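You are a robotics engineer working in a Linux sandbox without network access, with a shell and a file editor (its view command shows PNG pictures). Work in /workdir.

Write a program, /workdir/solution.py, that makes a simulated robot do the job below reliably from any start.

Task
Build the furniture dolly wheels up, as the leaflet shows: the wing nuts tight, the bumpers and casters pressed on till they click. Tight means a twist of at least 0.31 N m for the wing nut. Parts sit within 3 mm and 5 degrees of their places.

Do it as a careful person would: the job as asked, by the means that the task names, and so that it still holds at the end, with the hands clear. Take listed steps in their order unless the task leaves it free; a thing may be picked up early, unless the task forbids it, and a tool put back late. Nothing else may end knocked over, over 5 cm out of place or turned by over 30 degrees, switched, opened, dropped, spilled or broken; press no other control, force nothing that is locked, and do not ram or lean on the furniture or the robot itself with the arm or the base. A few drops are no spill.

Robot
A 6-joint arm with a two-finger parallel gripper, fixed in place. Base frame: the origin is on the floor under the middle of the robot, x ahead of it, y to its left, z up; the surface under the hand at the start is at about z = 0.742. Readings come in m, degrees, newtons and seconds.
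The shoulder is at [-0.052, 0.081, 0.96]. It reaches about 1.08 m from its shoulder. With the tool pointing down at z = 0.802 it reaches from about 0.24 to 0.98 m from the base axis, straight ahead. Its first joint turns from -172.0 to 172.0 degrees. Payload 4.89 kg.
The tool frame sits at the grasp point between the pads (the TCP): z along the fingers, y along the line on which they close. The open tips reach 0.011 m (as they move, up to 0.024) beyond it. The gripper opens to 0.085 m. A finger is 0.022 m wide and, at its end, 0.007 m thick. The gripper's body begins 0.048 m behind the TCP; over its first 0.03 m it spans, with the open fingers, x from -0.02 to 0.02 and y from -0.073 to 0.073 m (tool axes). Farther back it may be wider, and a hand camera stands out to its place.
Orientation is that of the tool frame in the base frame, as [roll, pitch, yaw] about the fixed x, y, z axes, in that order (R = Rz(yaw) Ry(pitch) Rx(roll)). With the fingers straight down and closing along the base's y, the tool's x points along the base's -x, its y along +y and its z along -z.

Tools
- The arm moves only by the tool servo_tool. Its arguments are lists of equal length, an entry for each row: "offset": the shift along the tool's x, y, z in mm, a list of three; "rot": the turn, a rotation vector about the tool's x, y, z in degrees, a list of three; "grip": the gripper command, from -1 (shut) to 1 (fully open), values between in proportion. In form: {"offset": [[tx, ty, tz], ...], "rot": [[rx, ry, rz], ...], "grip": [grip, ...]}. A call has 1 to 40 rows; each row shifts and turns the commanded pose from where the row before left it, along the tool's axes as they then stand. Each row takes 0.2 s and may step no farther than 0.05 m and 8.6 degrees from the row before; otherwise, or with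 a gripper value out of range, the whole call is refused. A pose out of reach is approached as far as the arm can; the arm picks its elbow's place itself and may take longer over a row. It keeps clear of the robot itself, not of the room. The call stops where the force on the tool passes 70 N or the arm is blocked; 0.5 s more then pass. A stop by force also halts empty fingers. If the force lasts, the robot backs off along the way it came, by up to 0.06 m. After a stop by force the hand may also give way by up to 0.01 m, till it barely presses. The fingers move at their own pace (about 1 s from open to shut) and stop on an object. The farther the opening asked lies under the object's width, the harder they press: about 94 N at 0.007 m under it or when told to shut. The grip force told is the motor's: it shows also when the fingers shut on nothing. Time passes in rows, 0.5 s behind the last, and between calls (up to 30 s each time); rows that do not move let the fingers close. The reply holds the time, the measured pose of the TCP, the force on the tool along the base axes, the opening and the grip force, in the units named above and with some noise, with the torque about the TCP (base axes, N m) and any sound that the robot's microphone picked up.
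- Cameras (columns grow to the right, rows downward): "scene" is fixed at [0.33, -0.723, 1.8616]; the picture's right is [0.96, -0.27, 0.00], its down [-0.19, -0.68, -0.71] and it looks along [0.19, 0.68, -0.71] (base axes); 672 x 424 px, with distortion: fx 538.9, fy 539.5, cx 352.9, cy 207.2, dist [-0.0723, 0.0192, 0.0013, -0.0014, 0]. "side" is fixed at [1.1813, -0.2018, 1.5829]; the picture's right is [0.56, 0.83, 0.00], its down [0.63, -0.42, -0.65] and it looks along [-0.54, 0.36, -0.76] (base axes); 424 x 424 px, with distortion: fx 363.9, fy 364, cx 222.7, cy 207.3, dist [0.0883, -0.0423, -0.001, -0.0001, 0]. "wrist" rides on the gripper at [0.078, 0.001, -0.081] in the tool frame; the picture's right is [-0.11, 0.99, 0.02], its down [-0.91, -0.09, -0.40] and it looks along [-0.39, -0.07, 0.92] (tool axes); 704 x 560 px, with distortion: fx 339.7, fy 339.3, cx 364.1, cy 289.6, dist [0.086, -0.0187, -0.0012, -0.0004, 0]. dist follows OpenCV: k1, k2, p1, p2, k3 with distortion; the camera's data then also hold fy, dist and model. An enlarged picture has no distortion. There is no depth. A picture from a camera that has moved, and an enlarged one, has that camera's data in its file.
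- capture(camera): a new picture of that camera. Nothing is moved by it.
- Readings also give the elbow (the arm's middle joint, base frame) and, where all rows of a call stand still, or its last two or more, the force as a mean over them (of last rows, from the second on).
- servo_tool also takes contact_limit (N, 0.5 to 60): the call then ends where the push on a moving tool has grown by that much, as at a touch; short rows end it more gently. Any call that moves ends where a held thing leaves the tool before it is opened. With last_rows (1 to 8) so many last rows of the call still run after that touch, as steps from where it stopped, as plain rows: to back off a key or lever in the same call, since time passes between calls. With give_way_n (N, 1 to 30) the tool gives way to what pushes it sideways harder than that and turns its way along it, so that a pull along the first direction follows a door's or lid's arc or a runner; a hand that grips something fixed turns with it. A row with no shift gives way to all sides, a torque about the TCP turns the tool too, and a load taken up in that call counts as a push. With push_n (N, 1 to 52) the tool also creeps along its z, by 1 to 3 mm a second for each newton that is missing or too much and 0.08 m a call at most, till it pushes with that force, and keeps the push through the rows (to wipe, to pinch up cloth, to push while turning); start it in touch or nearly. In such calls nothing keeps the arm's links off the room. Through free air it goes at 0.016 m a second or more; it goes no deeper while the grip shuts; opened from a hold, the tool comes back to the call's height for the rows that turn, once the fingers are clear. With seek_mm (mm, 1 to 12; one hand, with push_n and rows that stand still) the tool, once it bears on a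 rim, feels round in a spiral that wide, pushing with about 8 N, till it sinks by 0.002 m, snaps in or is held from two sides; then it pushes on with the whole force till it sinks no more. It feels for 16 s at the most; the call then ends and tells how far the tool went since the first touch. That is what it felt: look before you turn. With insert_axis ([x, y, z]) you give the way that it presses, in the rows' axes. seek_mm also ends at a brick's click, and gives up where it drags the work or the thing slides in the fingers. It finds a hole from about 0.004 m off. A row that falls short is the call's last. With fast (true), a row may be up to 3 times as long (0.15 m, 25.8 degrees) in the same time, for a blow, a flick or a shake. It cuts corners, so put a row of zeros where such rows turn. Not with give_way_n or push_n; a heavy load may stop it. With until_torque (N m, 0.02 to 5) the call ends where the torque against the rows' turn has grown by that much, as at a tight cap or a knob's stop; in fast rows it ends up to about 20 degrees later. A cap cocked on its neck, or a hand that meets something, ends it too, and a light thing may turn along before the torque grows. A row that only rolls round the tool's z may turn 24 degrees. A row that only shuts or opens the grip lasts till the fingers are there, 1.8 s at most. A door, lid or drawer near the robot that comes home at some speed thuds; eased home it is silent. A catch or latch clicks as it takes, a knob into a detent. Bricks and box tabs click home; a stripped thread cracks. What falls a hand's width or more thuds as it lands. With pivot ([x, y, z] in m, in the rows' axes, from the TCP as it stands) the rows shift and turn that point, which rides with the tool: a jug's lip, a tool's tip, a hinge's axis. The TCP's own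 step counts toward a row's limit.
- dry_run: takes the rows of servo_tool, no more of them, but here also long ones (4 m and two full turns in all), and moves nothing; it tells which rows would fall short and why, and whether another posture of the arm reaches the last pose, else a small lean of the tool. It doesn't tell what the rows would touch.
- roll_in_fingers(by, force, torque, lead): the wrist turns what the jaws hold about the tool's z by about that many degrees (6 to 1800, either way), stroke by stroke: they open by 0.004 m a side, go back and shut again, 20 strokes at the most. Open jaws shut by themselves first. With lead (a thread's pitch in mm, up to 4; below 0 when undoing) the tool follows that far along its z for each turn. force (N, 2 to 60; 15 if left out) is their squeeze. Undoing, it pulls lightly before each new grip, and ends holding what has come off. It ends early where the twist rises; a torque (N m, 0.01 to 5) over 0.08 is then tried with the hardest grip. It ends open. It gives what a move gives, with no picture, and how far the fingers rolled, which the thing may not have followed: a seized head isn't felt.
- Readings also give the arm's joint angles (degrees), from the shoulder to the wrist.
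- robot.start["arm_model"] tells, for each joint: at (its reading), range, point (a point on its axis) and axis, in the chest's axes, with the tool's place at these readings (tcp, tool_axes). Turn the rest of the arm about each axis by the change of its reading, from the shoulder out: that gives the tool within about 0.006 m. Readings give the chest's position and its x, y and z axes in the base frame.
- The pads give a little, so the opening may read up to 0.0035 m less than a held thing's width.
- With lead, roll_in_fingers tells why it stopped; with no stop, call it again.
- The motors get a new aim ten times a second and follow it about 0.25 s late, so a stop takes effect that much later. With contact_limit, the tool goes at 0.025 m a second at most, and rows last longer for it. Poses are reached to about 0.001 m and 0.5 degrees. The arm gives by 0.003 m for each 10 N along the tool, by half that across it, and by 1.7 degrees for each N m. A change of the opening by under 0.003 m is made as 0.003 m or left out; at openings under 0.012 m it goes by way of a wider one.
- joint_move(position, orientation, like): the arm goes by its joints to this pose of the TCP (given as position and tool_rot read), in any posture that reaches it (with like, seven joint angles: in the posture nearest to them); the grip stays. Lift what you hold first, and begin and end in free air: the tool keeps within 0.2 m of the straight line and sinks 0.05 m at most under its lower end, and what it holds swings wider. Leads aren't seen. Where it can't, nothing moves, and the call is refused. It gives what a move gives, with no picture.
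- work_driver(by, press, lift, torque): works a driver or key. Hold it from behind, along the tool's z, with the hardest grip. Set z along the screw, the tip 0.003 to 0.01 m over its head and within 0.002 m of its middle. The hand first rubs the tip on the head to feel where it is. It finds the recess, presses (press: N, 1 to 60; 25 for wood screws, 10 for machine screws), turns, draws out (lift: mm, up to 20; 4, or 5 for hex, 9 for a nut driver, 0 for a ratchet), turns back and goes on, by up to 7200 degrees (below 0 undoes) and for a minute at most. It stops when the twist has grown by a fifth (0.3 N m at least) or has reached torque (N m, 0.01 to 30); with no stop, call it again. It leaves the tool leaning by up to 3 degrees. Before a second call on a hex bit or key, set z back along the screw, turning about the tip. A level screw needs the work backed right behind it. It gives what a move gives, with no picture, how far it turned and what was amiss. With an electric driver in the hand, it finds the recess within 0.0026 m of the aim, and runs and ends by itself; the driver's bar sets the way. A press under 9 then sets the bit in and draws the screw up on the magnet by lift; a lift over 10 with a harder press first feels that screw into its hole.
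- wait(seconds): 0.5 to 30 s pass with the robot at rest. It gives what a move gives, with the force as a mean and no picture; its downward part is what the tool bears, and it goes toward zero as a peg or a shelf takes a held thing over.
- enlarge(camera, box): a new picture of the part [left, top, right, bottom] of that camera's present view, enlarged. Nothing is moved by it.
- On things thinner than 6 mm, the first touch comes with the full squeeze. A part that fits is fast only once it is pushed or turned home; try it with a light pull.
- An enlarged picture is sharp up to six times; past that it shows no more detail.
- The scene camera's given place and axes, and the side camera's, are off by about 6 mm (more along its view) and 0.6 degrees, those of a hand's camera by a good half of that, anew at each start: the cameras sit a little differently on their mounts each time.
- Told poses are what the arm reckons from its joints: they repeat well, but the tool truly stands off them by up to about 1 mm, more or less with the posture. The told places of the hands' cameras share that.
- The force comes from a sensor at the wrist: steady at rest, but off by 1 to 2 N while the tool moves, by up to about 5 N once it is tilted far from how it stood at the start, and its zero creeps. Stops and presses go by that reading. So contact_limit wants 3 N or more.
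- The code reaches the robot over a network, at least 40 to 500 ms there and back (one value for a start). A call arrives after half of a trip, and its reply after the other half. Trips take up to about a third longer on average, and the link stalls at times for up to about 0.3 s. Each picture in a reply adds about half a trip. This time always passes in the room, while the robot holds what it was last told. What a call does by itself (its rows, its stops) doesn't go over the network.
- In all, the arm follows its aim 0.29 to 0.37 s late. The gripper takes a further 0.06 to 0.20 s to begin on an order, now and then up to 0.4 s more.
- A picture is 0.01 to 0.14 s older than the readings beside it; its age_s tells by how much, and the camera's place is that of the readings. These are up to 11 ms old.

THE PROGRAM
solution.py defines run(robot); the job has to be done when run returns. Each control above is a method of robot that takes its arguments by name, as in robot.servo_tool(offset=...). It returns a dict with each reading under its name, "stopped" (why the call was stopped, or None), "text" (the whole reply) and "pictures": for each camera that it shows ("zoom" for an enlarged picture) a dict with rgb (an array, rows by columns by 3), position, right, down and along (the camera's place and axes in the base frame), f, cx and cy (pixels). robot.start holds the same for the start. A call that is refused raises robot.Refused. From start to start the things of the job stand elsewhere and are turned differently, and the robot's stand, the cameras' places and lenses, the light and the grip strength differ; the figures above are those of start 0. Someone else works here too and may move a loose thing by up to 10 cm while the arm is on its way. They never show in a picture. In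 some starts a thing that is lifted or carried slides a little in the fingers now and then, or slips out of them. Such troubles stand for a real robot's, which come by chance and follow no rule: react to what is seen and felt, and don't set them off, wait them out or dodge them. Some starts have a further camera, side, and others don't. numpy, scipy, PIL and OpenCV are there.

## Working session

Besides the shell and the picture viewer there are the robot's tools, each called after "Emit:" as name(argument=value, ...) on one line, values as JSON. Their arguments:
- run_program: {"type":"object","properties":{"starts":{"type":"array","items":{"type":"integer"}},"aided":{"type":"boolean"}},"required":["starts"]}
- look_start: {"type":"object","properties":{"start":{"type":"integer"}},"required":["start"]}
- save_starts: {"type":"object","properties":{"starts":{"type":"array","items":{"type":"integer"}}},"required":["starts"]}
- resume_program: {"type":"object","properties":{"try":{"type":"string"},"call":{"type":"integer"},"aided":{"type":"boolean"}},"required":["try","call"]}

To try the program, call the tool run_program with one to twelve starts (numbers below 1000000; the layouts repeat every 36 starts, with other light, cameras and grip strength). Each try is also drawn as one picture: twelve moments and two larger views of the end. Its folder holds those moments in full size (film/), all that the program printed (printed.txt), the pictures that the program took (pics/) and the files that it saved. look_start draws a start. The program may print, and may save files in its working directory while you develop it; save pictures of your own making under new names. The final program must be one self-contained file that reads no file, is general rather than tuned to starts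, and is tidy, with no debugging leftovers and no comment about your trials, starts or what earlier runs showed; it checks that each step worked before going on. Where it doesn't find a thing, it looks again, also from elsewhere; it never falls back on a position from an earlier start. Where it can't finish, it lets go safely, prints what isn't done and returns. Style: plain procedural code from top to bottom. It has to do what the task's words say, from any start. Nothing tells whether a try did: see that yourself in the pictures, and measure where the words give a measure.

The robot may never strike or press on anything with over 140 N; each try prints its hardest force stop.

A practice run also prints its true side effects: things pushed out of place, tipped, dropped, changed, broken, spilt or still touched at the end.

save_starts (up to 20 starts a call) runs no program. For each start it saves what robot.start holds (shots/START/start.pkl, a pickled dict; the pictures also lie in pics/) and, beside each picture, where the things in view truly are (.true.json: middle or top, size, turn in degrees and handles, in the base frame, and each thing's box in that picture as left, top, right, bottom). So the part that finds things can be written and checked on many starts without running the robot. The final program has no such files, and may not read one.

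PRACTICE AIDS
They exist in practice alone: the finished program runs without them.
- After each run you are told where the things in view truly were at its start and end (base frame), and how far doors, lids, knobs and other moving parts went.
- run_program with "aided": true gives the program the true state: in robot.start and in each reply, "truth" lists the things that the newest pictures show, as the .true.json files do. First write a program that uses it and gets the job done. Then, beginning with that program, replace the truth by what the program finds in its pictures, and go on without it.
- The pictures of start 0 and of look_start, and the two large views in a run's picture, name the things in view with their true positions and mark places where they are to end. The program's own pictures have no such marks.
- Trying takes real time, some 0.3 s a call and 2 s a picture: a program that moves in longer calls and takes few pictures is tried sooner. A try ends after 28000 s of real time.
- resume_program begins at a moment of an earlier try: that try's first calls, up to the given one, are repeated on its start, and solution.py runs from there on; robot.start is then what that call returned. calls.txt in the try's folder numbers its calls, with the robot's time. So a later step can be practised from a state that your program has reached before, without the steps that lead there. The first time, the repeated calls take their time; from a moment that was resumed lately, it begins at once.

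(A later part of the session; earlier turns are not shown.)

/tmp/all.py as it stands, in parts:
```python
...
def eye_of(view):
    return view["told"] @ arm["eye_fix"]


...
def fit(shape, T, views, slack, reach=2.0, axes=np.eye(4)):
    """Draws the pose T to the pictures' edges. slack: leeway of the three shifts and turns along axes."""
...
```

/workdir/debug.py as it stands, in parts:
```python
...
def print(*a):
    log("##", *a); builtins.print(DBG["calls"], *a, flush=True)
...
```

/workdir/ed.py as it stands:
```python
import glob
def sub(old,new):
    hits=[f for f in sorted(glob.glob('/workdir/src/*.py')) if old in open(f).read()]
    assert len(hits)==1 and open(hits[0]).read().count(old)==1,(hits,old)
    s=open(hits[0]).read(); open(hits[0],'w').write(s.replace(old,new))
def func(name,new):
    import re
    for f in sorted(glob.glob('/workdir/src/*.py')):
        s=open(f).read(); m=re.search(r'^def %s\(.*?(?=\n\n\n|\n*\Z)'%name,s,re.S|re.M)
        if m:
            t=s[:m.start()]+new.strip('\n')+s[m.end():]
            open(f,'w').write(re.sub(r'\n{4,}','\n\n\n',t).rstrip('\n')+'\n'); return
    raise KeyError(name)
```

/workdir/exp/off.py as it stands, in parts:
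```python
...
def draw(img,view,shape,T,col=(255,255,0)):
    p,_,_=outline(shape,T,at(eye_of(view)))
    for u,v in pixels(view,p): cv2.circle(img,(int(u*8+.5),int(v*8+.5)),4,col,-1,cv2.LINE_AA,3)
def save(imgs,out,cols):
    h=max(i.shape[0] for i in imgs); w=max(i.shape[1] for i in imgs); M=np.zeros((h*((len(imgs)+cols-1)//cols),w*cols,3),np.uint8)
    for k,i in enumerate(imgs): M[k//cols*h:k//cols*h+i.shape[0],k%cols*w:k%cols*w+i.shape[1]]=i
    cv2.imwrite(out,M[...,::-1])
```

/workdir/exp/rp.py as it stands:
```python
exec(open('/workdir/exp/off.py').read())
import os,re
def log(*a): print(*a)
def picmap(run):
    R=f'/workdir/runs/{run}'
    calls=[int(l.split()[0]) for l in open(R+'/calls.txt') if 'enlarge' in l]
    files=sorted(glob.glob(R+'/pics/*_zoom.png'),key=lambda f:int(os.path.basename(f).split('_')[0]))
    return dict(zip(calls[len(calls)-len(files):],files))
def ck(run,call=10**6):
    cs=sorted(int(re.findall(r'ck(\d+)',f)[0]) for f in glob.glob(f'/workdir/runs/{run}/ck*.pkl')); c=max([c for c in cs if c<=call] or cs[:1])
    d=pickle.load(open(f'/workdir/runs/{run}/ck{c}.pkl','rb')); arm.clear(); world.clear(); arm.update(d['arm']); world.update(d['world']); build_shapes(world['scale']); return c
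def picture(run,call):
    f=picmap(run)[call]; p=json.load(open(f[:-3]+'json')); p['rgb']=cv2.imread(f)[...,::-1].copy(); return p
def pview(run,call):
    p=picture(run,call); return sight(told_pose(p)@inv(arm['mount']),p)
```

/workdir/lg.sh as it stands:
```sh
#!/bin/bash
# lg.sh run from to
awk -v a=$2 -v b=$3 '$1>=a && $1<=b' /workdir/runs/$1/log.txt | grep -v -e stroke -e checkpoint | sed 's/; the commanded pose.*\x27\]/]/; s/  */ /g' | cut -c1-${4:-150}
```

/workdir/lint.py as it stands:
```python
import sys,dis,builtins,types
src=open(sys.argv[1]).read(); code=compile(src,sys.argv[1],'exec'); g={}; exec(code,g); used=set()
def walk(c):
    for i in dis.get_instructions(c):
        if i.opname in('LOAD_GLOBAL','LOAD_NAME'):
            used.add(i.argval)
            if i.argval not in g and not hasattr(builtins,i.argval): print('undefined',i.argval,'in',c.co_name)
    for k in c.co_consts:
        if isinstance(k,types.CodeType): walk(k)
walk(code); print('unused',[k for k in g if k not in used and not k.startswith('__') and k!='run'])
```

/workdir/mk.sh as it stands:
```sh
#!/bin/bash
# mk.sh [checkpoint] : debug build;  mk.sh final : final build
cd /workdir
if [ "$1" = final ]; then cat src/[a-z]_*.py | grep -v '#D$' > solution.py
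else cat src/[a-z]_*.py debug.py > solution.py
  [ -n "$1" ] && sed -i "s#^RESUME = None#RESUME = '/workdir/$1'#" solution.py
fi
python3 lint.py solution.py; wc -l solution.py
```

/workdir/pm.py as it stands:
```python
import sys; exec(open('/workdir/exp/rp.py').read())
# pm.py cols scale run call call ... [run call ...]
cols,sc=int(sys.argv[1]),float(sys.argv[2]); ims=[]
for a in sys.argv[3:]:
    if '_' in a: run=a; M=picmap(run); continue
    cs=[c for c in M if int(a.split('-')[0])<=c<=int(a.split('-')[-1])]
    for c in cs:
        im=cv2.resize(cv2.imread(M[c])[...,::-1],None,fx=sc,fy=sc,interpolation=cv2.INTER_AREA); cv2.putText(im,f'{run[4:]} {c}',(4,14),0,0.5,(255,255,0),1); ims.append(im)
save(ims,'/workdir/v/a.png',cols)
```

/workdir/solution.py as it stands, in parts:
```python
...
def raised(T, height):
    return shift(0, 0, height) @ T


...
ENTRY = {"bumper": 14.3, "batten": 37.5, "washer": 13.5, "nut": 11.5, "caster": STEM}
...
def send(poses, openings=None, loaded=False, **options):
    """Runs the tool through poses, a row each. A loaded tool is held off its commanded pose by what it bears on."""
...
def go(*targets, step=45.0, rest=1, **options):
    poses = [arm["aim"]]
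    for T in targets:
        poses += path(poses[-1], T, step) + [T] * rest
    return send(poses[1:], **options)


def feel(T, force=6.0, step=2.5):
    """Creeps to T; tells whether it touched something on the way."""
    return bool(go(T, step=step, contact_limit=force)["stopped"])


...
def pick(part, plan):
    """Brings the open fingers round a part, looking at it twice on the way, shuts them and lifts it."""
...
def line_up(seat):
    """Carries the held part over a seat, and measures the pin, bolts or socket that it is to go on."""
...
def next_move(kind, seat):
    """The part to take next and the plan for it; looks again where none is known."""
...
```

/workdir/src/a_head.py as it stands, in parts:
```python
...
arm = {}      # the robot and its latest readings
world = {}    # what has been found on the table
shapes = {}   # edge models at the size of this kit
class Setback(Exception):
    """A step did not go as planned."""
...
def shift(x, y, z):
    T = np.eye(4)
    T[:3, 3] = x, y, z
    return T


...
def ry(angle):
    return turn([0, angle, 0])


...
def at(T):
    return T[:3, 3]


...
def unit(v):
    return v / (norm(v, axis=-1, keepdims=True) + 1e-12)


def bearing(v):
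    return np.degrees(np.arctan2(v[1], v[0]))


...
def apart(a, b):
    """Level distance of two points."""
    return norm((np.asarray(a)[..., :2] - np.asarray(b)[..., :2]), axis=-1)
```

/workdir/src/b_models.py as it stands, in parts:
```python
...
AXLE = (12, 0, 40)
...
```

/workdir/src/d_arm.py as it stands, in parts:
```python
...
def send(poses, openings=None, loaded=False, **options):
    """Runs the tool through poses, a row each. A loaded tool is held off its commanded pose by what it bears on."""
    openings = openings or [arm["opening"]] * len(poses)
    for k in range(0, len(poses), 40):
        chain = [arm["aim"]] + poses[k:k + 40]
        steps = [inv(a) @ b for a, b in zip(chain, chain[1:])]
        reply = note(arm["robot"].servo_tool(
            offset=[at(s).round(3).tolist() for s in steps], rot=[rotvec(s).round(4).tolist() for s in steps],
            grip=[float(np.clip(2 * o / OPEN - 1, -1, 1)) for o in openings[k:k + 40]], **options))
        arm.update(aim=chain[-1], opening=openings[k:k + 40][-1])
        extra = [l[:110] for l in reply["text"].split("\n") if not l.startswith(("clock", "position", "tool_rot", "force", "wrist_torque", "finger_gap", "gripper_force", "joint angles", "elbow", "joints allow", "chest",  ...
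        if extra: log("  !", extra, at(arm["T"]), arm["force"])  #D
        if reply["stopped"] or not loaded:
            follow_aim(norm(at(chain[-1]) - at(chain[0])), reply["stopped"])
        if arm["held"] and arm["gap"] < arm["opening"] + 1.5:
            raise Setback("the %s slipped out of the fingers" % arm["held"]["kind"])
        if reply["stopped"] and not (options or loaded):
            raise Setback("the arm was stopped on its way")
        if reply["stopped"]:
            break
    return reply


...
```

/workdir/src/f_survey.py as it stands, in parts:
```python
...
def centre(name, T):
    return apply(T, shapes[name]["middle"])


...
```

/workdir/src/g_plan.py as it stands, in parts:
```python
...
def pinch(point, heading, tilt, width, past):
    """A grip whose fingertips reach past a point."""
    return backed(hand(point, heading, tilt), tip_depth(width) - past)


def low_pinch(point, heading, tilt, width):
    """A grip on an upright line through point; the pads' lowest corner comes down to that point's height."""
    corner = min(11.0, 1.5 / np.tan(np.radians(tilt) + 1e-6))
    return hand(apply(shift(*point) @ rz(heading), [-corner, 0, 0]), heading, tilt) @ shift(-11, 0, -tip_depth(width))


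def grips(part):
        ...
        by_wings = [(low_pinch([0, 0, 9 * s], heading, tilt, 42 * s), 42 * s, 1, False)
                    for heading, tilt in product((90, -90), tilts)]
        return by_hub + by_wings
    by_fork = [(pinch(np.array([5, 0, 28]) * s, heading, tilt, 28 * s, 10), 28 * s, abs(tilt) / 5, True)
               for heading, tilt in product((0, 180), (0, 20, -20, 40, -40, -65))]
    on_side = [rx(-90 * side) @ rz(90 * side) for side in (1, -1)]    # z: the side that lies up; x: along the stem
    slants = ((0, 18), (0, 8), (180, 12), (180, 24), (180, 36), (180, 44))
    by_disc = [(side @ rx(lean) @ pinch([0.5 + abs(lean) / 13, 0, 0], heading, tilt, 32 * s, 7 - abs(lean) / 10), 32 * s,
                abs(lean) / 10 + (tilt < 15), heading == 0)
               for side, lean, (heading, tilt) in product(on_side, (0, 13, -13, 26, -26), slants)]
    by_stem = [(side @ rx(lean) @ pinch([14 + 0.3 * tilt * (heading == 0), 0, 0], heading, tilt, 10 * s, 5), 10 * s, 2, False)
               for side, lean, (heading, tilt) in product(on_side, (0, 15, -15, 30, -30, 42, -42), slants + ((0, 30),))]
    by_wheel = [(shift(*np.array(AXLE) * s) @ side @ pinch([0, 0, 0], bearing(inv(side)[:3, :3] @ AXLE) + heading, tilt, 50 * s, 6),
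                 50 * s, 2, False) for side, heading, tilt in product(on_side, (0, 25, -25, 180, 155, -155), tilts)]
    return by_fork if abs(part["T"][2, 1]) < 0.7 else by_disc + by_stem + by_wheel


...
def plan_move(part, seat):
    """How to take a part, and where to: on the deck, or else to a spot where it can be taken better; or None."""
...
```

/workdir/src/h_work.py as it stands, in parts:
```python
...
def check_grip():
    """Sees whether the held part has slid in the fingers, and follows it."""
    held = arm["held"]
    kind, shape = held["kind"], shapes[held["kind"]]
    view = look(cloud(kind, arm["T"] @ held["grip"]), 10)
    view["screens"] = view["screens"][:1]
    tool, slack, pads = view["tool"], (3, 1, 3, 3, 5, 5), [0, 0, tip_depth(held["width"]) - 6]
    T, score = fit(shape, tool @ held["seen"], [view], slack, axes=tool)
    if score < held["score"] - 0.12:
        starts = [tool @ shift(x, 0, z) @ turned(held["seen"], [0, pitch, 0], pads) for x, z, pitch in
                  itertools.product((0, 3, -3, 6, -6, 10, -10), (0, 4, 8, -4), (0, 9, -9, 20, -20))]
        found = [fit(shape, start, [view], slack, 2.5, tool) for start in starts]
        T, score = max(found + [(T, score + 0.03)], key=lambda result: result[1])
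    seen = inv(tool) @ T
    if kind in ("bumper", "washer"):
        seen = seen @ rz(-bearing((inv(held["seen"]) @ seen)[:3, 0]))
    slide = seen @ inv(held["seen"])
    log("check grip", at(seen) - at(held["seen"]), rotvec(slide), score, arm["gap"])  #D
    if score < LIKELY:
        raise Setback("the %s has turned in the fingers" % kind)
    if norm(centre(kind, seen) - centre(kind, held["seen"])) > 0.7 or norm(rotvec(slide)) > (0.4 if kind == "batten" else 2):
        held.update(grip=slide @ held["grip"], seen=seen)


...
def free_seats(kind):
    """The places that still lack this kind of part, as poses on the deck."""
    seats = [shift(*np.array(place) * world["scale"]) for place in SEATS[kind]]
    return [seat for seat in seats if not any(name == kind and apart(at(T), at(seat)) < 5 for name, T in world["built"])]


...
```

```bash
cd /workdir && cat > exp/t5.py <<'E'
exec(open('/workdir/exp/rp.py').read())
import re
for run in ['016_start5','016_start4','016_start12','016_start9']:
    L=open(f'runs/{run}/log.txt').read().split('\n'); ck(run); n=0
    for i,l in enumerate(L):
        if 'gripped nut' in l and 'check grip' in L[i+2] and n<4:
            n+=1; c0=int(L[i+1].split()[0]); c1=int(L[i+2].split()[0]); s=world['scale']; arm['gap']=float(l.split()[4]); arm['held']=None
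            v=pview(run,c0); G=max((fit(shapes['nut'],v['tool']@inv(low_pinch([0,0,2.5],h,0,19*s)),[v],(2,2,0,0,0,5)) for h in (0,18,-18)),key=lambda r:r[1])[0]
            g0=inv(v['tool'])@G; T=G; out=[]
            for k in range(6):
                T,sc=fit(shapes['nut'],T,[v],(3,1,3,3,5,5),axes=v['tool']); out.append((at(inv(v['tool'])@T)-at(g0))[[0,2]].round(1))
            g1=inv(v['tool'])@T; v=pview(run,c1); T=v['tool']@g1; o2=[]
            for k in range(4):
                T,sc2=fit(shapes['nut'],T,[v],(3,1,3,3,5,5),axes=v['tool']); o2.append((at(inv(v['tool'])@T)-at(g0))[[0,2]].round(1))
            print(run[4:],c0,*out,round(sc,2),'|',*o2,round(sc2,2))
E
python3 exp/t5.py
```

```text
start5 388 [ 0.8 -1.1] [ 1.1 -1.4] [ 1.2 -1.5] [ 1.3 -1.6] [ 1.3 -1.6] [ 1.3 -1.6] 0.97 | [ 1.6 -1.8] [ 1.7 -1.9] [ 1.7 -1.9] [ 1.7 -1.9] 0.99
start5 459 [ 0.6 -0.9] [ 1.1 -1.4] [ 1.5 -1.7] [ 1.7 -1.9] [ 1.8 -2. ] [ 2.  -2.1] 0.98 | [ 2.  -2.2] [ 2.  -2.2] [ 1.6 -1.9] [ 1.5 -1.8] 1.0
start5 519 [ 0.9 -1.2] [ 1.2 -1.5] [ 1.2 -1.5] [ 1.3 -1.5] [ 1.3 -1.5] [ 1.3 -1.5] 0.98 | [ 1.3 -1.6] [ 1.3 -1.6] [ 1.3 -1.6] [ 1.3 -1.6] 0.98
start5 579 [ 0.9 -1. ] [ 1.1 -1.3] [ 1.2 -1.4] [ 1.3 -1.5] [ 1.3 -1.5] [ 1.3 -1.5] 0.96 | [ 1.4 -1.6] [ 1.5 -1.7] [ 1.5 -1.7] [ 1.5 -1.7] 0.97
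start4 399 [ 0.8 -0.9] [ 1.1 -1.2] [ 1.2 -1.3] [ 1.2 -1.3] [ 1.2 -1.3] [ 1.2 -1.3] 0.99 | [ 2.1 -0. ] [2.  0.1] [2.  0.1] [1.9 0.2] 0.98
start4 488 [ 0.7 -0.8] [ 0.9 -1. ] [ 1. -1.] [ 1.  -1.1] [ 1.  -1.1] [ 1.  -1.1] 0.97 | [ 1.6 -0. ] [1.5 0.1] [1.4 0.2] [1.4 0.2] 0.99
start4 548 [ 1.  -1.1] [ 1.4 -1.5] [ 1.5 -1.6] [ 1.6 -1.6] [ 1.6 -1.7] [ 1.6 -1.7] 0.98 | [ 1.7 -1.8] [ 1.7 -1.9] [ 1.8 -1.9] [ 1.8 -1.9] 0.99
start4 608 [-0.1  0.1] [-0.1  0.1] [-0.1  0.1] [-0.1  0.1] [-0.1  0.1] [-0.1  0.1] 0.98 | [ 0.6 -0.6] [ 0.8 -0.8] [ 1. -1.] [ 1. -1.] 0.99
start12 422 [ 0.6 -0.6] [ 0.8 -0.8] [ 0.8 -0.9] [ 0.8 -0.9] [ 0.8 -0.9] [ 0.8 -0.9] 0.77 | [ 0.9 -0.9] [ 0.9 -0.9] [ 0.9 -1. ] [ 1. -1.] 0.75
start12 482 [ 0.9 -1.2] [ 1.2 -1.5] [ 1.3 -1.6] [ 1.3 -1.6] [ 1.3 -1.6] [ 1.4 -1.6] 0.97 | [ 1.7 -2. ] [ 1.9 -2.1] [ 1.9 -2.2] [ 2.  -2.3] 0.98
start12 542 [ 0.4 -0.5] [ 0.6 -0.6] [ 0.6 -0.7] [ 0.6 -0.7] [ 0.6 -0.7] [ 0.6 -0.7] 0.98 | [ 1.1 -1.2] [ 1.3 -1.4] [ 1.5 -1.6] [ 1.5 -1.6] 0.96
start12 604 [ 0.7 -0.8] [ 0.9 -1. ] [ 1.  -1.1] [ 1.  -1.1] [ 1.  -1.1] [ 1.  -1.1] 0.97 | [ 1.4 -1.5] [ 1.4 -1.6] [ 1.6 -1.8] [ 1.7 -1.9] 1.0
start9 418 [ 0.6 -0.7] [ 0.8 -0.9] [ 0.9 -1. ] [ 0.9 -1. ] [ 0.9 -1. ] [ 0.9 -1. ] 0.98 | [1.4 1.2] [0.9 1.7] [0.8 1.9] [0.7 1.9] 0.96
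start9 481 [ 0.3 -0.4] [ 0.4 -0.5] [ 0.5 -0.5] [ 0.5 -0.5] [ 0.5 -0.5] [ 0.5 -0.5] 0.98 | [ 0.6 -0.6] [ 0.6 -0.6] [ 0.6 -0.6] [ 0.6 -0.6] 0.98
start9 574 [ 0.5 -0.6] [ 0.8 -0.8] [ 0.9 -0.9] [ 0.9 -1. ] [ 0.9 -1. ] [ 1. -1.] 0.95 | [ 1.2 -1.2] [ 1.2 -1.3] [ 1.2 -1.3] [ 1.2 -1.3] 0.99
```

```bash
cd /workdir && python3 - <<'E'
from ed import *
sub('''        if arm["held"] and arm["gap"] < arm["opening"] + 1.5:
            raise Setback("the %s slipped out of the fingers" % arm["held"]["kind"])
''','''        if arm["held"] and (arm["gap"] < arm["opening"] + 1.5 or "left the tool" in (reply["stopped"] or "")):
            held, arm["held"] = arm["held"], None
            world["lost"] = at(arm["T"] @ held["grip"])
            raise Setback("the %s slipped out of the fingers" % held["kind"])
''')
sub('''    slide = seen @ inv(held["seen"])
    log("check grip"''','''    # The distance from the lens is the least sure measure; take it so that the slide is the most nearly downward.
    ray, moved = unit(centre(kind, T) - at(eye_of(view))), centre(kind, T) - centre(kind, tool @ held["seen"])
    doubt = 40 / shape["radius"]
    seen = inv(tool) @ shift(*-ray * np.clip(moved[:2] @ ray[:2] / (ray[:2] @ ray[:2]), -doubt, doubt)) @ tool @ seen
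    slide = seen @ inv(held["seen"])
    log("check grip"''')
sub('''                abs(lean) / 10 + (tilt < 15), heading == 0)''','''                abs(lean) / 10, False)''')
sub('''    by_wheel = [(shift(*np.array(AXLE) * s) @ side @ pinch([0, 0, 0], bearing(inv(side)[:3, :3] @ AXLE) + heading, tilt, 50 * s, 6),
                 50 * s, 2, False) for side, heading, tilt in product(on_side, (0, 25, -25, 180, 155, -155), tilts)]
''','''    by_wheel = [(shift(*np.array(AXLE) * s) @ ry(skew) @ side @ pinch([0, 0, 0], heading, tilt, 50 * s, 8), 50 * s,
                 abs(skew - 8) / 20, heading == 0)
                for side, skew, heading, tilt in product(on_side, (0, 17, 34), (0, 180), tilts + (-12, -24))]
''')
E
./mk.sh runs/016_start10/ck689.pkl; ls runs/016_start5/ck3*
```

```text
unused []
1610 solution.py
runs/016_start5/ck317.pkl
runs/016_start5/ck338.pkl
runs/016_start5/ck359.pkl
runs/016_start5/ck380.pkl
```

Emit:
resume_program(try="016_start10", call=689)

```text
start 10: the program ran to its end; ended at 2138 s after 727 calls; force stops 0; side effects: dolly caster3 on the floor; picture: runs/017_start10/film.png
truly, at the start (base frame, m): caster batten middle [0.335, 0.659, 0.753], turned 38.0 degrees; caster batten middle [0.274, 0.726, 0.753], turned 50.0 degrees; washer middle [0.583, 0.121, 0.761], turned -55.0 degrees; washer middle [0.648, 0.169, 0.761], turned 128.0 degrees; washer middle [0.715, 0.214, 0.761], turned 112.0 degrees; washer middle [0.78, 0.261, 0.761], turned -42.0 degrees; corner bumper middle [0.143, 0.853, 0.748], turned 127.0 degrees; wing nut middle [0.726, -0.032, 0.751], turned 77.0 degrees; caster middle [0.54, 0.183, 0.778], turned -55.0 degrees; corner bumper middle [0.43, 0.908, 0.748], turned -142.0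 degrees; wing nut middle [0.892, 0.133, 0.751], turned -114.0 degrees; caster middle [0.776, 0.034, 0.755], turned 55.0 degrees; corner bumper middle [0.171, 0.773, 0.748], turned -63.0 degrees; wing nut middle [0.739, 0.45, 0.751], turned -2.0 degrees; caster middle [0.451, 0.189, 0.755], turned 131.0 degrees; corner bumper middle [0.237, 0.87, 0.748], turned -161.0 degrees
truly, at the end (base frame, m): caster batten middle [0.542, 0.503, 0.771], turned -53.0 degrees; caster batten middle [0.443, 0.428, 0.771], turned -53.0 degrees; washer middle [0.512, 0.541, 0.783], turned 7.0 degrees; washer middle [0.413, 0.466, 0.783], turned 159.0 degrees; washer middle [0.571, 0.465, 0.783], turned 136.0 degrees; washer middle [0.472, 0.389, 0.783], turned -21.0 degrees; corner bumper middle [0.474, 0.674, 0.766], turned 104.0 degrees; wing nut middle [0.513, 0.541, 0.795], turned 133.0 degrees; caster middle [0.623, 0.398, 0.798], turned -52.0 degrees; corner bumper middle [0.296, 0.538, 0.766], turned -145.0 degrees; wing nut middle [0.571, 0.465, 0.795], turned 114.0 degrees; caster middle [0.169, 0.811, 0.755], turned -6.0 degrees; corner bumper middle [0.688, 0.392, 0.766], turned -115.0 degrees; wing nut middle [0.413, 0.466, 0.795], turned -50.0 degrees; caster middle [0.249, -0.282, 0.015], turned 142.0 degrees; corner bumper middle [0.511, 0.257, 0.766], turned 106.0 degrees
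751 Trying again: the caster does not go on.
763 Trying again: the caster is not on its place.
811 Trying again: the caster does not go on.
823 Trying again: the caster is not on its place.
871 Trying again: the caster does not go on.
883 Trying again: the caster is not on its place.
931 Trying again: the caster does not go on.
943 Trying again: the caster is not on its place.
991 Trying again: the caster does not go on.
1003 Trying again: the caster is not on its place.
1051 Trying again: the caster does not go on.
1063 Trying again: the caster is not on its place.
1111 Trying again: the caster does not go on.
1118 Trying again: the caster is not on its place.
1166 Trying again: the caster does not go on.
1178 Trying again: the caster is not on its place.
1226 Trying again: the caster does not go on.
1238 Trying again: the caster is not on its place.
1286 Trying again: the caster does not go on.
1298 Trying again: the caster is not on its place.
1346 Trying again: the caster does not go on.
1358 Trying again: the caster is not on its place.
1406 Trying again: the caster does not go on.
1414 Giving up: too many attempts with the casters.
1416 Not done: 3 x caster.
```

```bash
cd /workdir && ./lg.sh 017_start10 689 790 150 | grep -v -e near -e "check deck"| head -44; python3 pm.py 4 0.6 017_start10 694 697 700 701 702 707 708 757-759
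```

```text
689 1108s plan caster [ 199. -213. 16.] 32.17 11.72 [ 3. 10. 4. -37.] False
692 1113s confirm caster [ 0.2 -0.2 -0.1] [-0.2 -0.5 0.2] 0.91
694 1114s confirm caster [0.7 0. 0. ] [ 0. -0. -0.1] 0.93
696 1119s gripped caster 31.8 32.17 38.8 [ 0.6 -0.4 0.3]
697 1119s in hand [ 0.9 -0.6 0.2] [0.1 0.6 0.9] [-0.6 -0.5 0.6] [0. 0.3 0.1] 0.93
698 1120s aside [-268.1 -87.2 18.6]
706 1134s found caster [-268.2 -88.5 16.1] -0.02 0.91
706 1134s plan caster [-268. -88. 16.] 50.27 11.95 [ 63. -1. -3. 156.] [ 68. -90. -60. -17.]
709 1142s confirm caster [-0.2 -0. 0.5] [-0.7 -0.3 0. ] 0.95
711 1143s confirm caster [-0.2 -0.1 0. ] [ 0. 0. -0.] 0.95
713 1148s gripped caster 50.0 50.27 38.6 [ 0.1 -0. 0.5]
714 1148s in hand [ 0. -0. 0.] [-0. 0.1 0.2] [-0. 0.4 0.2] [0.3 0. 0. ] 0.93
718 1160s check grip [-0. -0.4 -0.4] [ 0. -0.5 0.6] 0.79 50.0
720 1160s marks [[-1.0, 2.5, 0.0, 0.99]]
722 1167s slid on [ 0. 0.4 20.6] 21.11 0.0 [ 0.1 -3.1 0.7]
725 1169s check grip [-0. -0. -0.1] [ 0. -0.2 0.1] 0.77 50.0
727 1169s marks [[-1.2, 2.9, 0.0, 0.99]]
729 1176s slid on [ 0. -0.1 20.7] 21.11 0.0 [ 0. -3.5 0.6]
732 1178s check grip [-0. 0.3 -0.2] [ 0.1 -0.3 -0.4] 0.78 50.0
734 1178s marks [[-1.2, 2.8, 0.0, 1.0]]
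736 1184s slid on [-0.3 -0.1 20.6] 21.11 0.0 [ 0.4 -3. 0.9]
739 1187s check grip [-0. 0.1 -0.2] [ 0.1 -0.2 -0.1] 0.78 50.0
741 1187s marks [[-1.2, 2.8, 0.0, 0.98]]
743 1193s slid on [-0.2 -0.2 20.6] 21.11 0.0 [ 0.3 -3.4 0.9]
746 1196s check grip [-0.1 0.3 -0.2] [ 0.2 -0.3 -0.4] 0.79 50.0
748 1196s marks [[-1.2, 2.9, 0.0, 0.99]]
750 1202s slid on [ 0.2 0.1 20.6] 21.11 0.0 [-0.2 -3.7 0.6]
751 1204s ## Trying again: the caster does not go on.
751 1204s aside [-350.7 6.5 18.6]
759 1218s found caster [-359.8 -1.6 16.2] -0.03 0.94
763 1222s on seat caster [ 2.5 -4.6 1. ] [-1.4 -1.6 78. ] 0.28
763 1222s ## Trying again: the caster is not on its place.
767 1226s plan caster [500. -39. 16.] 50.27 11.84 [ -8. -3. -1. -148.] [ 69. -90. -68. -0.]
770 1232s confirm caster [-0.7 -2.5 0.3] [-0.1 0.5 4.4] 0.96
772 1233s confirm caster [-0.1 -0.1 0. ] [-0. 0. 0.1] 0.95
774 1238s gripped caster 50.3 50.27 38.6 [0.3 0.4 0.6]
775 1238s in hand [-0.1 0.1 0.1] [ 0.6 -0. 0.9] [ 0.3 -0.1 0.2] [-0. -0.3 -0. ] 0.87
778 1247s check grip [ 0.2 1.6 -0.1] [-0.1 -0.1 -2.4] 0.74 50.3
780 1247s marks [[-1.1, 2.4, 0.0, 0.99]]
782 1255s slid on [-0.2 -0.3 6.6] 21.11 0.0 [ 0.6 -4. 0.3]
785 1257s check grip [-0.8 -1.6 -0.5] [-0.3 -0.6 2.4] 0.77 50.3
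787 1257s marks [[-1.2, 2.4, 0.0, 1.0]]
789 1264s slid on [-0.1 0.2 20.4] 21.11 0.0 [ 0.3 -3.8 0. ]
```

View /workdir/v/a.png

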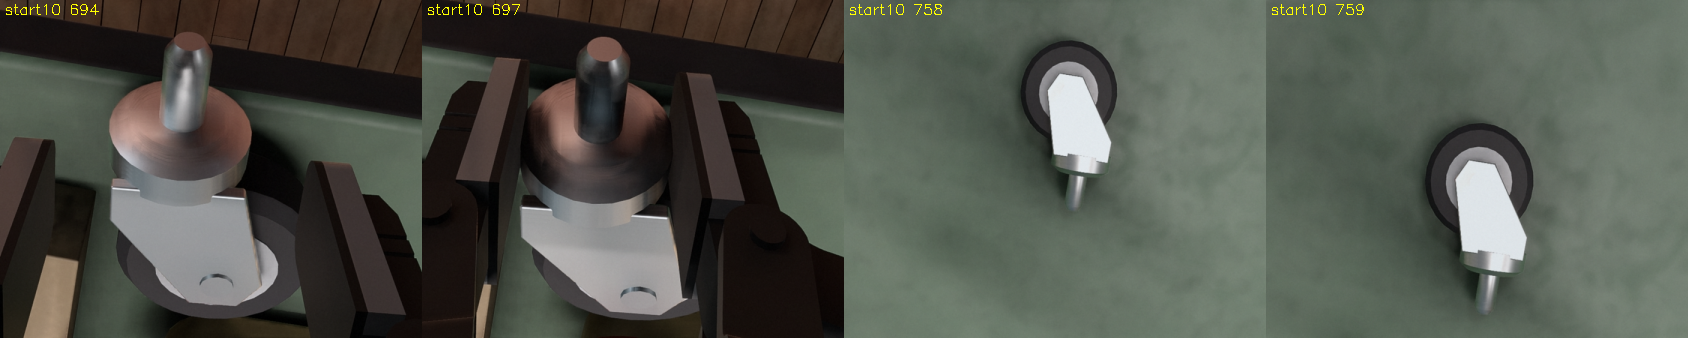

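```bash
cd /workdir && ./lg.sh 017_start10 715 730 150 | grep "check deck"; ./lg.sh 017_start10 1063 1135 170 | grep -v -e near -e "check deck" -e confirm| head -44; ./lg.sh 017_start10 1063 1420 170 | grep -e aside -e found -e plan; python3 pm.py 4 0.6 017_start10 714 718-720 1112-1119
```

```text
719 1160s check deck [ 1.2 -2. 0. ] -0.06 0.98
726 1169s check deck [ 0.2 -0.3 0. ] 0.03 1.0
1063 1640s on seat caster [ 2.6 -4.1 1. ] [-1.2 -1. 77.8] 0.29
1063 1640s ## Trying again: the caster is not on its place.
1067 1644s plan caster [-339. -73. 17.] 50.27 11.66 [ 62. 0. 3. -44.] [ 69. -90. -59. 17.]
1074 1655s gripped caster 50.0 50.27 38.7 [0.1 0.2 0.4]
1075 1655s in hand [ 0.1 0.4 -0. ] [ 0.1 -0.3 0.1] [ 0.2 -0.3 0.3] [-0.2 -0.2 -0. ] 0.83
1078 1662s check grip [ 0.2 -0.9 -0.3] [ 0.1 -0.5 1.3] 0.74 50.0
1080 1662s marks [[-0.9, 2.0, 0.0, 0.95]]
1082 1667s slid on [-0.3 -0.2 14.1] 21.11 0.0 [-0.3 -3.8 0.3]
1085 1669s check grip [ 0.2 0.5 -0.4] [ 0.2 -0.6 -0.7] 0.76 50.0
1087 1669s marks [[-1.0, 2.1, 0.0, 0.98]]
1089 1674s slid on [-0.3 -0.3 13.9] 21.11 0.0 [-0.2 -3.8 0.8]
1092 1677s check grip [ 0.2 -0.2 -0.4] [ 0.2 -0.7 0.2] 0.76 50.0
1094 1677s marks [[-1.1, 2.0, 0.0, 0.99]]
1096 1682s slid on [-0.4 0.6 14. ] 21.11 0.0 [-0.4 -3.3 0.6]
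1099 1684s check grip [ 0.2 0.7 -0.5] [ 0.3 -0.8 -0.9] 0.74 50.0
1101 1684s marks [[-1.3, 2.1, 0.0, 0.96]]
1103 1689s slid on [ 0.4 -0.6 14. ] 21.11 0.0 [-0.2 -3.7 0.4]
1106 1691s check grip [ 0.2 -0. -0.5] [ 0.4 -0.8 0. ] 0.74 50.0
1108 1691s marks [[-0.7, 1.6, 0.0, 0.99]]
1110 1696s slid on [-0.4 -0.1 13.8] 21.11 0.0 [-0.4 -3.9 -0.3]
1111 1697s ## Trying again: the caster does not go on.
1118 1710s on seat caster [-2.6 -1.7 0.6] [-0.1 -2.4 11.1] 0.57
1118 1710s ## Trying again: the caster is not on its place.
1122 1714s plan caster [-59. 184. 17.] 50.27 3.13 [ 36. 0. 3. -38.] [ 68. -90. -60. 0.]
1129 1726s gripped caster 50.3 50.27 37.9 [0.4 0.4 0. ]
1130 1726s in hand [ 0.1 -0. -0.1] [-0.1 -0.3 0.2] [-0. -0.3 0.2] [-0.3 -0.1 -0. ] 0.95
1133 1733s check grip [-0.2 -0.7 -0.1] [-0.3 -0.1 1. ] 0.78 50.3
1135 1733s marks [[-0.8, 2.4, 0.0, 0.99]]
1067 1644s plan caster [-339. -73. 17.] 50.27 11.66 [ 62. 0. 3. -44.] [ 69. -90. -59. 17.]
1122 1714s plan caster [-59. 184. 17.] 50.27 3.13 [ 36. 0. 3. -38.] [ 68. -90. -60. 0.]
1166 1778s aside [-320.7 66.5 18.6]
1174 1793s found caster [-329.2 59.3 16.2] -0.03 0.94
1182 1801s plan caster [-327. 59. 16.] 50.27 12.24 [58. 1. 2. -9.] [ 68. -90. -60. 0.]
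1226 1862s aside [-320.7 66.5 18.6]
1234 1877s found caster [-326.8 61.7 16.3] -0.03 0.94
1242 1885s plan caster [-325. 61. 16.] 50.27 12.09 [58. 2. 2. -4.] [ 68. -90. -60. 0.]
1286 1949s aside [-320.7 66.5 18.6]
1294 1964s found caster [-329.2 60. 15.7] -0.03 0.92
1302 1972s plan caster [-327. 59. 16.] 50.27 13.21 [59. 2. -0. -7.] [ 68. -90. -60. 0.]
1346 2034s aside [-320.7 66.5 18.6]
1354 2048s found caster [-329.7 57.7 16.3] -0.03 0.95
1362 2056s plan caster [-328. 57. 16.] 50.27 12.13 [ 58. 1. 2. -11.] [ 68. -90. -60. 0.]
1406 2119s aside [-320.7 66.5 18.6]
1414 2133s found caster [-327.9 62.4 16.2] -0.03 0.94
```

View /workdir/v/a.png

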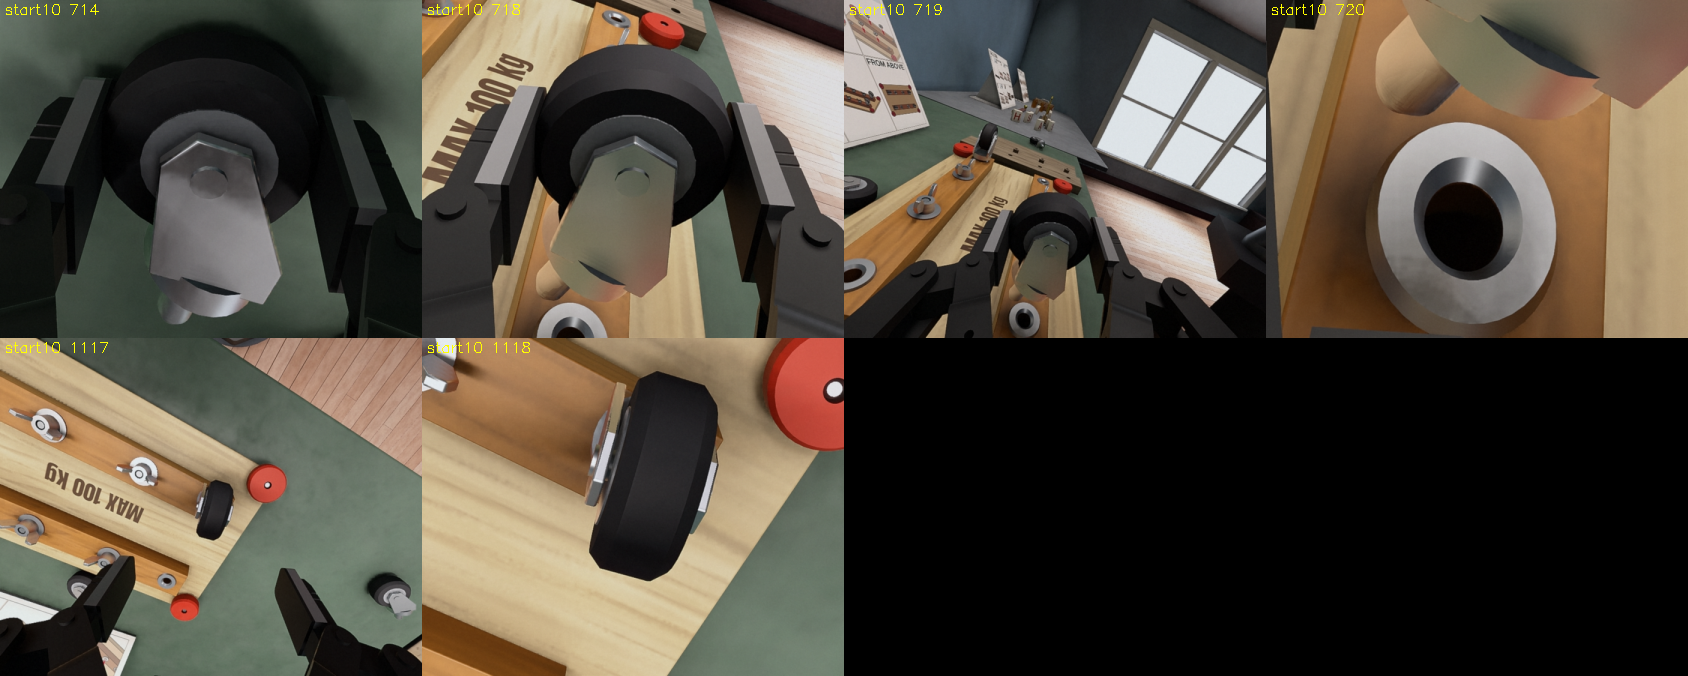

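View /workdir/runs/017_start10/film.png

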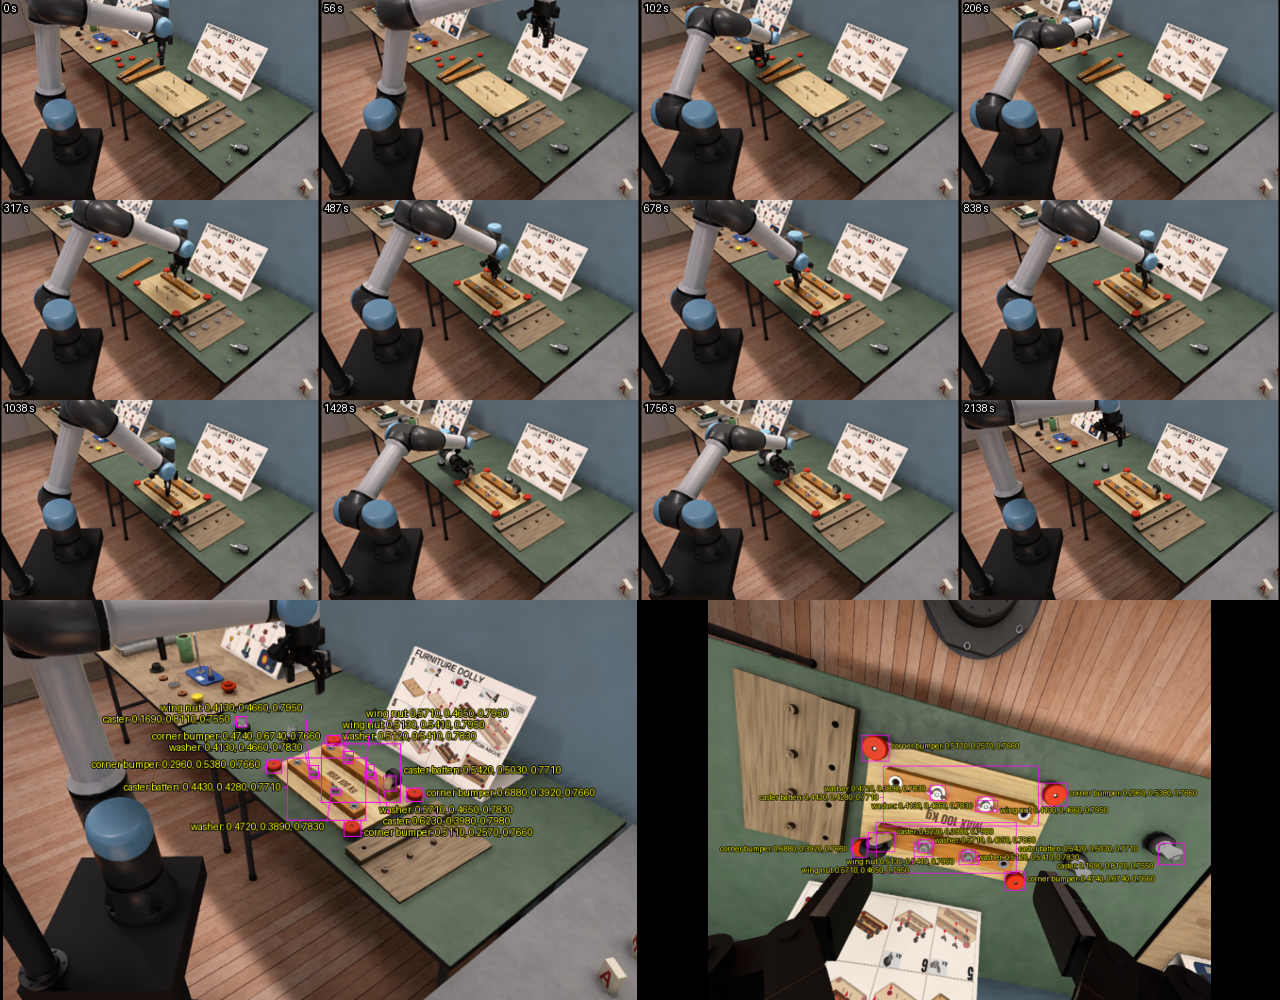

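```bash
cd /workdir && sed 's/\[/ /g; s/\]/ /g; s/,//g' runs/017_start10/log.txt | awk '/plan caster/{print ""; printf "%s post %s %s %s %s: ", $1,$14,$15,$16,$17} /check grip/{r=$10} /marks/{m=sqrt($4^2+$5^2)} /slid on/{printf " (r%.1f m%.1f z%.1f)", r,m,$7}'; echo; grep -A1 -B1 "1082 " runs/017_start10/log.txt | cut -c1-300
```

```text
689 post False   : 
706 post 68. -90. -60. -17.:  (r0.6 m2.7 z20.6) (r0.1 m3.1 z20.7) (r-0.4 m3.0 z20.6) (r-0.1 m3.0 z20.6) (r-0.4 m3.1 z20.6)
767 post 69. -90. -68. -0.:  (r-2.4 m2.6 z6.6) (r2.4 m2.7 z20.4) (r2.9 m2.7 z20.5) (r1.7 m2.7 z20.5) (r2.0 m2.9 z20.2)
827 post 68. -90. -60. 0.:  (r-1.3 m2.6 z20.9) (r3.9 m2.7 z20.7) (r6.0 m2.7 z20.8) (r0.4 m2.9 z20.8) (r1.0 m3.0 z20.7)
887 post 68. -90. -60. 0.:  (r1.2 m2.4 z20.6) (r-0.4 m2.4 z20.6) (r1.3 m2.3 z20.6) (r0.6 m2.2 z20.6) (r-0.4 m2.3 z20.5)
947 post 68. -90. -60. 0.:  (r-0.4 m2.3 z20.8) (r-0.7 m2.4 z20.6) (r1.1 m2.4 z20.6) (r1.2 m2.3 z20.8) (r0.7 m2.5 z20.6)
1007 post 68. -90. -60. 0.:  (r-0.5 m2.4 z20.6) (r0.5 m2.5 z20.6) (r1.1 m2.2 z20.6) (r1.0 m2.4 z20.6) (r1.2 m2.5 z20.3)
1067 post 69. -90. -59. 17.:  (r1.3 m2.2 z14.1) (r-0.7 m2.3 z13.9) (r0.2 m2.3 z14.0) (r-0.9 m2.5 z14.0) (r0.0 m1.7 z13.8)
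1122 post 68. -90. -60. 0.:  (r1.0 m2.5 z20.7) (r3.9 m2.8 z20.8) (r1.7 m3.0 z20.7) (r1.9 m2.9 z20.9) (r2.9 m3.1 z20.7)
1182 post 68. -90. -60. 0.:  (r1.0 m2.7 z20.6) (r2.8 m2.7 z20.6) (r2.1 m3.0 z20.7) (r1.1 m2.9 z20.6) (r1.8 m2.8 z20.8)
1242 post 68. -90. -60. 0.:  (r0.2 m2.6 z20.9) (r1.9 m2.6 z20.6) (r5.3 m2.8 z20.6) (r2.4 m3.0 z20.8) (r1.2 m2.9 z20.6)
1302 post 68. -90. -60. 0.:  (r0.8 m2.7 z20.7) (r3.0 m2.8 z21.0) (r1.7 m2.8 z20.9) (r3.3 m2.7 z20.7) (r4.8 m2.8 z20.6)
1362 post 68. -90. -60. 0.:  (r-0.4 m2.6 z20.8) (r2.0 m2.9 z20.9) (r3.7 m3.0 z20.2) (r1.7 m3.1 z20.9) (r1.6 m2.8 z20.8)
1081 1665s near [-0.5 -0.7  0.1] [ 0.2 -0.1  0. ]
1082 1667s slid on [-0.3 -0.2 14.1] 21.11 0.0 [-0.3 -3.8  0.3]
1085 1669s check grip [ 0.2  0.5 -0.4] [ 0.2 -0.6 -0.7] 0.76 50.0
```

```bash
cd /workdir && cat > exp/t6.py <<'E'
exec(open('/workdir/exp/rp.py').read())
run='017_start10'; ck(run,706); s=world['scale']
part=[p for p in world['loose'] if apart(at(inv(world['deck'])@p['T']),[-268,-88])<10][0]
plan=plan_move(part,free_seats('caster')[0]); G=inv(plan['grip']); arm['gap']=50; ims=[]
for c in (714,718,720,725,732,746):
    v=pview(run,c); T=v['tool']@G; im=v['rgb'].copy(); im=(255*(im/255.)**0.7).astype(np.uint8); draw(im,v,shapes['caster'],T); 
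    for seat in free_seats('caster'): draw(im,v,shapes['socket'],world['deck']@shift(seat[0,3],seat[1,3],0),(0,255,255))
    ims.append(cv2.resize(im,None,fx=.75,fy=.75))
save(ims,'v/a.png',3)
E
python3 exp/t6.py
```

```text
(no output)
```

View /workdir/v/a.png

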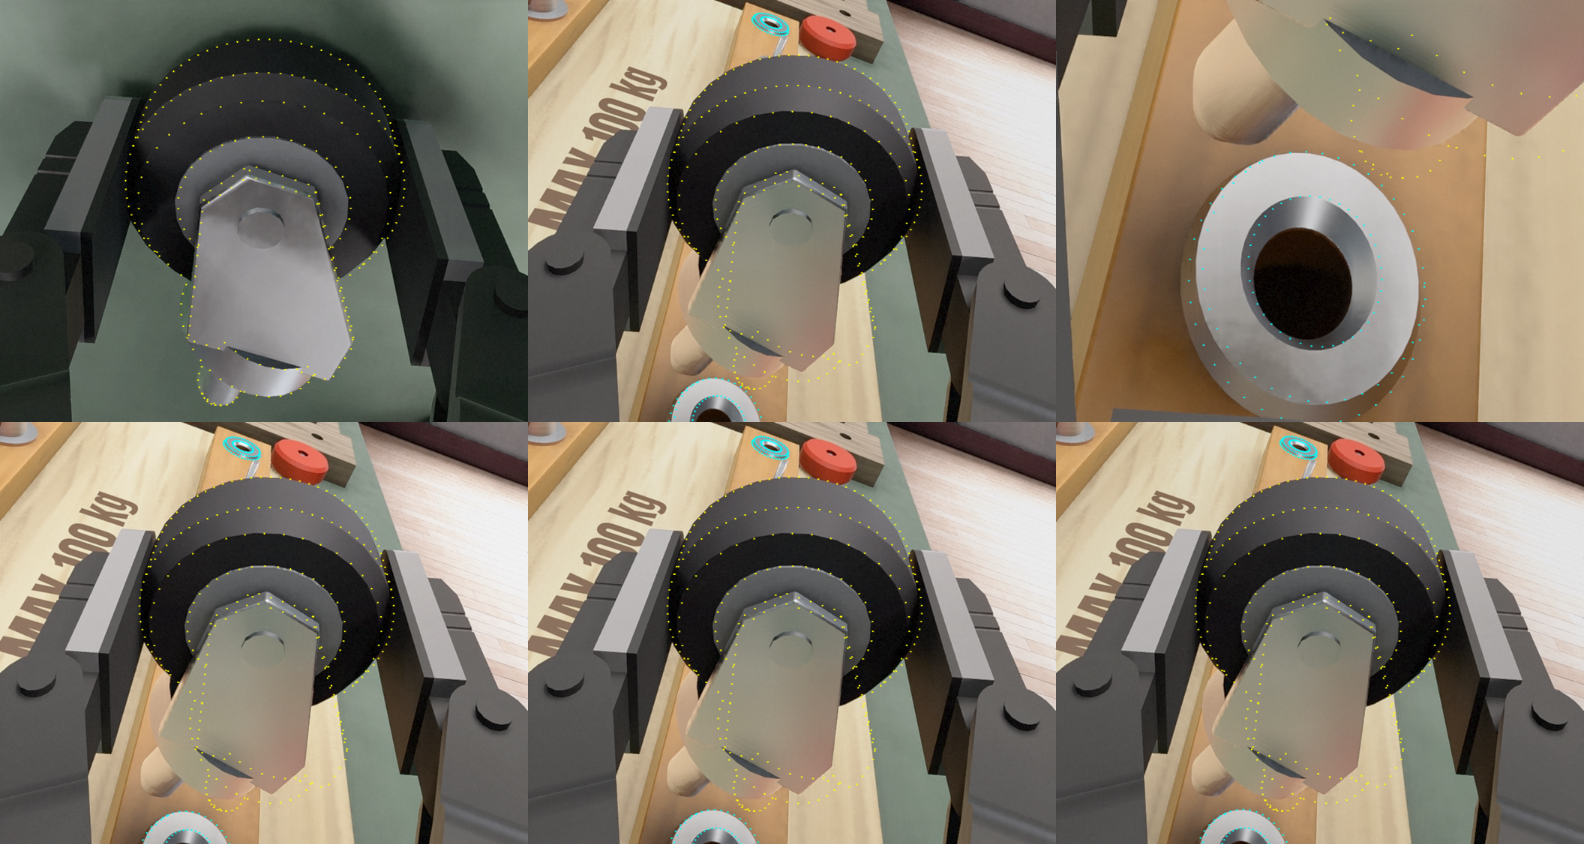

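```bash
cd /workdir && ./mk.sh runs/016_start5/ck380.pkl && cat >> solution.py <<'E'

def build():
    seat = free_seats("nut")[0]
    part, plan = next_move("nut", seat)
    pick(part, plan)
    held = arm["held"]; entry = ENTRY["nut"] * world["scale"]
    for nudge in ((0, 0), (1.5, 0), (0, -2.5), (-2, 2), (0, 0)):
        line_up(seat)
        home = shift(*nudge, 0) @ world["deck"] @ seat @ inv(held["grip"])
        go(raised(home, entry + 18), raised(home, entry + 4))
        feel(raised(home, 0), 5, 2)
        log("slid on", nudge, at(arm["T"]) - at(home), entry, arm["force"])
        r = send([arm["aim"]] * 3, push_n=8, seek_mm=4)
        log("seek", at(arm["T"]) - at(home), arm["force"], r["stopped"], [l for l in r["text"].split("\n") if len(l) > 90], list(r))
        go(raised(arm["aim"], 20))
    line_up(seat)
E
```

```text
unused []
1610 solution.py
```

Emit:
resume_program(try="016_start5", call=380)

```text
start 5: the program ran to its end; ended at 572 s after 62 calls; force stops 0; side effects: none; picture: runs/018_start5/film.png
truly, at the start (base frame, m): caster batten middle [0.319, 0.651, 0.747], turned 39.0 degrees; caster batten middle [0.239, 0.707, 0.747], turned 45.0 degrees; washer middle [0.544, 0.059, 0.755], turned 140.0 degrees; washer middle [0.607, 0.114, 0.755], turned -73.0 degrees; washer middle [0.668, 0.166, 0.755], turned 116.0 degrees; washer middle [0.731, 0.219, 0.755], turned 133.0 degrees; corner bumper middle [0.404, 0.886, 0.741], turned -111.0 degrees; wing nut middle [0.777, 0.073, 0.744], turned 6.0 degrees; caster middle [0.706, -0.013, 0.749], turned 41.0 degrees; corner bumper middle [0.196, 0.486, 0.741], turned -163.0 degrees; wing nut middle [0.581, -0.006, 0.753], turned -34.0 degrees; caster middle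 [0.557, 0.17, 0.772], turned -55.0 degrees; corner bumper middle [0.319, 0.869, 0.741], turned -38.0 degrees; wing nut middle [0.681, -0.09, 0.744], turned -51.0 degrees; caster middle [0.422, 0.189, 0.749], turned -160.0 degrees; corner bumper middle [0.245, 0.894, 0.741], turned 33.0 degrees
truly, at the end (base frame, m): caster batten middle [0.507, 0.465, 0.765], turned -55.0 degrees; caster batten middle [0.404, 0.392, 0.765], turned -55.0 degrees; washer middle [0.478, 0.506, 0.777], turned -177.0 degrees; washer middle [0.375, 0.433, 0.777], turned -26.0 degrees; washer middle [0.535, 0.425, 0.777], turned 154.0 degrees; washer middle [0.432, 0.352, 0.777], turned 148.0 degrees; corner bumper middle [0.258, 0.51, 0.76], turned -115.0 degrees; wing nut middle [0.777, 0.073, 0.744], turned 6.0 degrees; caster middle [0.706, -0.013, 0.749], turned 41.0 degrees; corner bumper middle [0.652, 0.347, 0.76], turned 134.0 degrees; wing nut middle [0.398, 0.718, 0.744], turned 61.0 degrees; caster middle [0.557, 0.17, 0.772], turned -55.0 degrees; corner bumper middle [0.466, 0.216, 0.76], turned -83.0 degrees; wing nut middle [0.681, -0.09, 0.744], turned -51.0 degrees; caster middle [0.422, 0.189, 0.749], turned -160.0 degrees; corner bumper middle [0.444, 0.642, 0.76], turned 7.0 degrees
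442 Not done: 4 x nut, 4 x caster.
```

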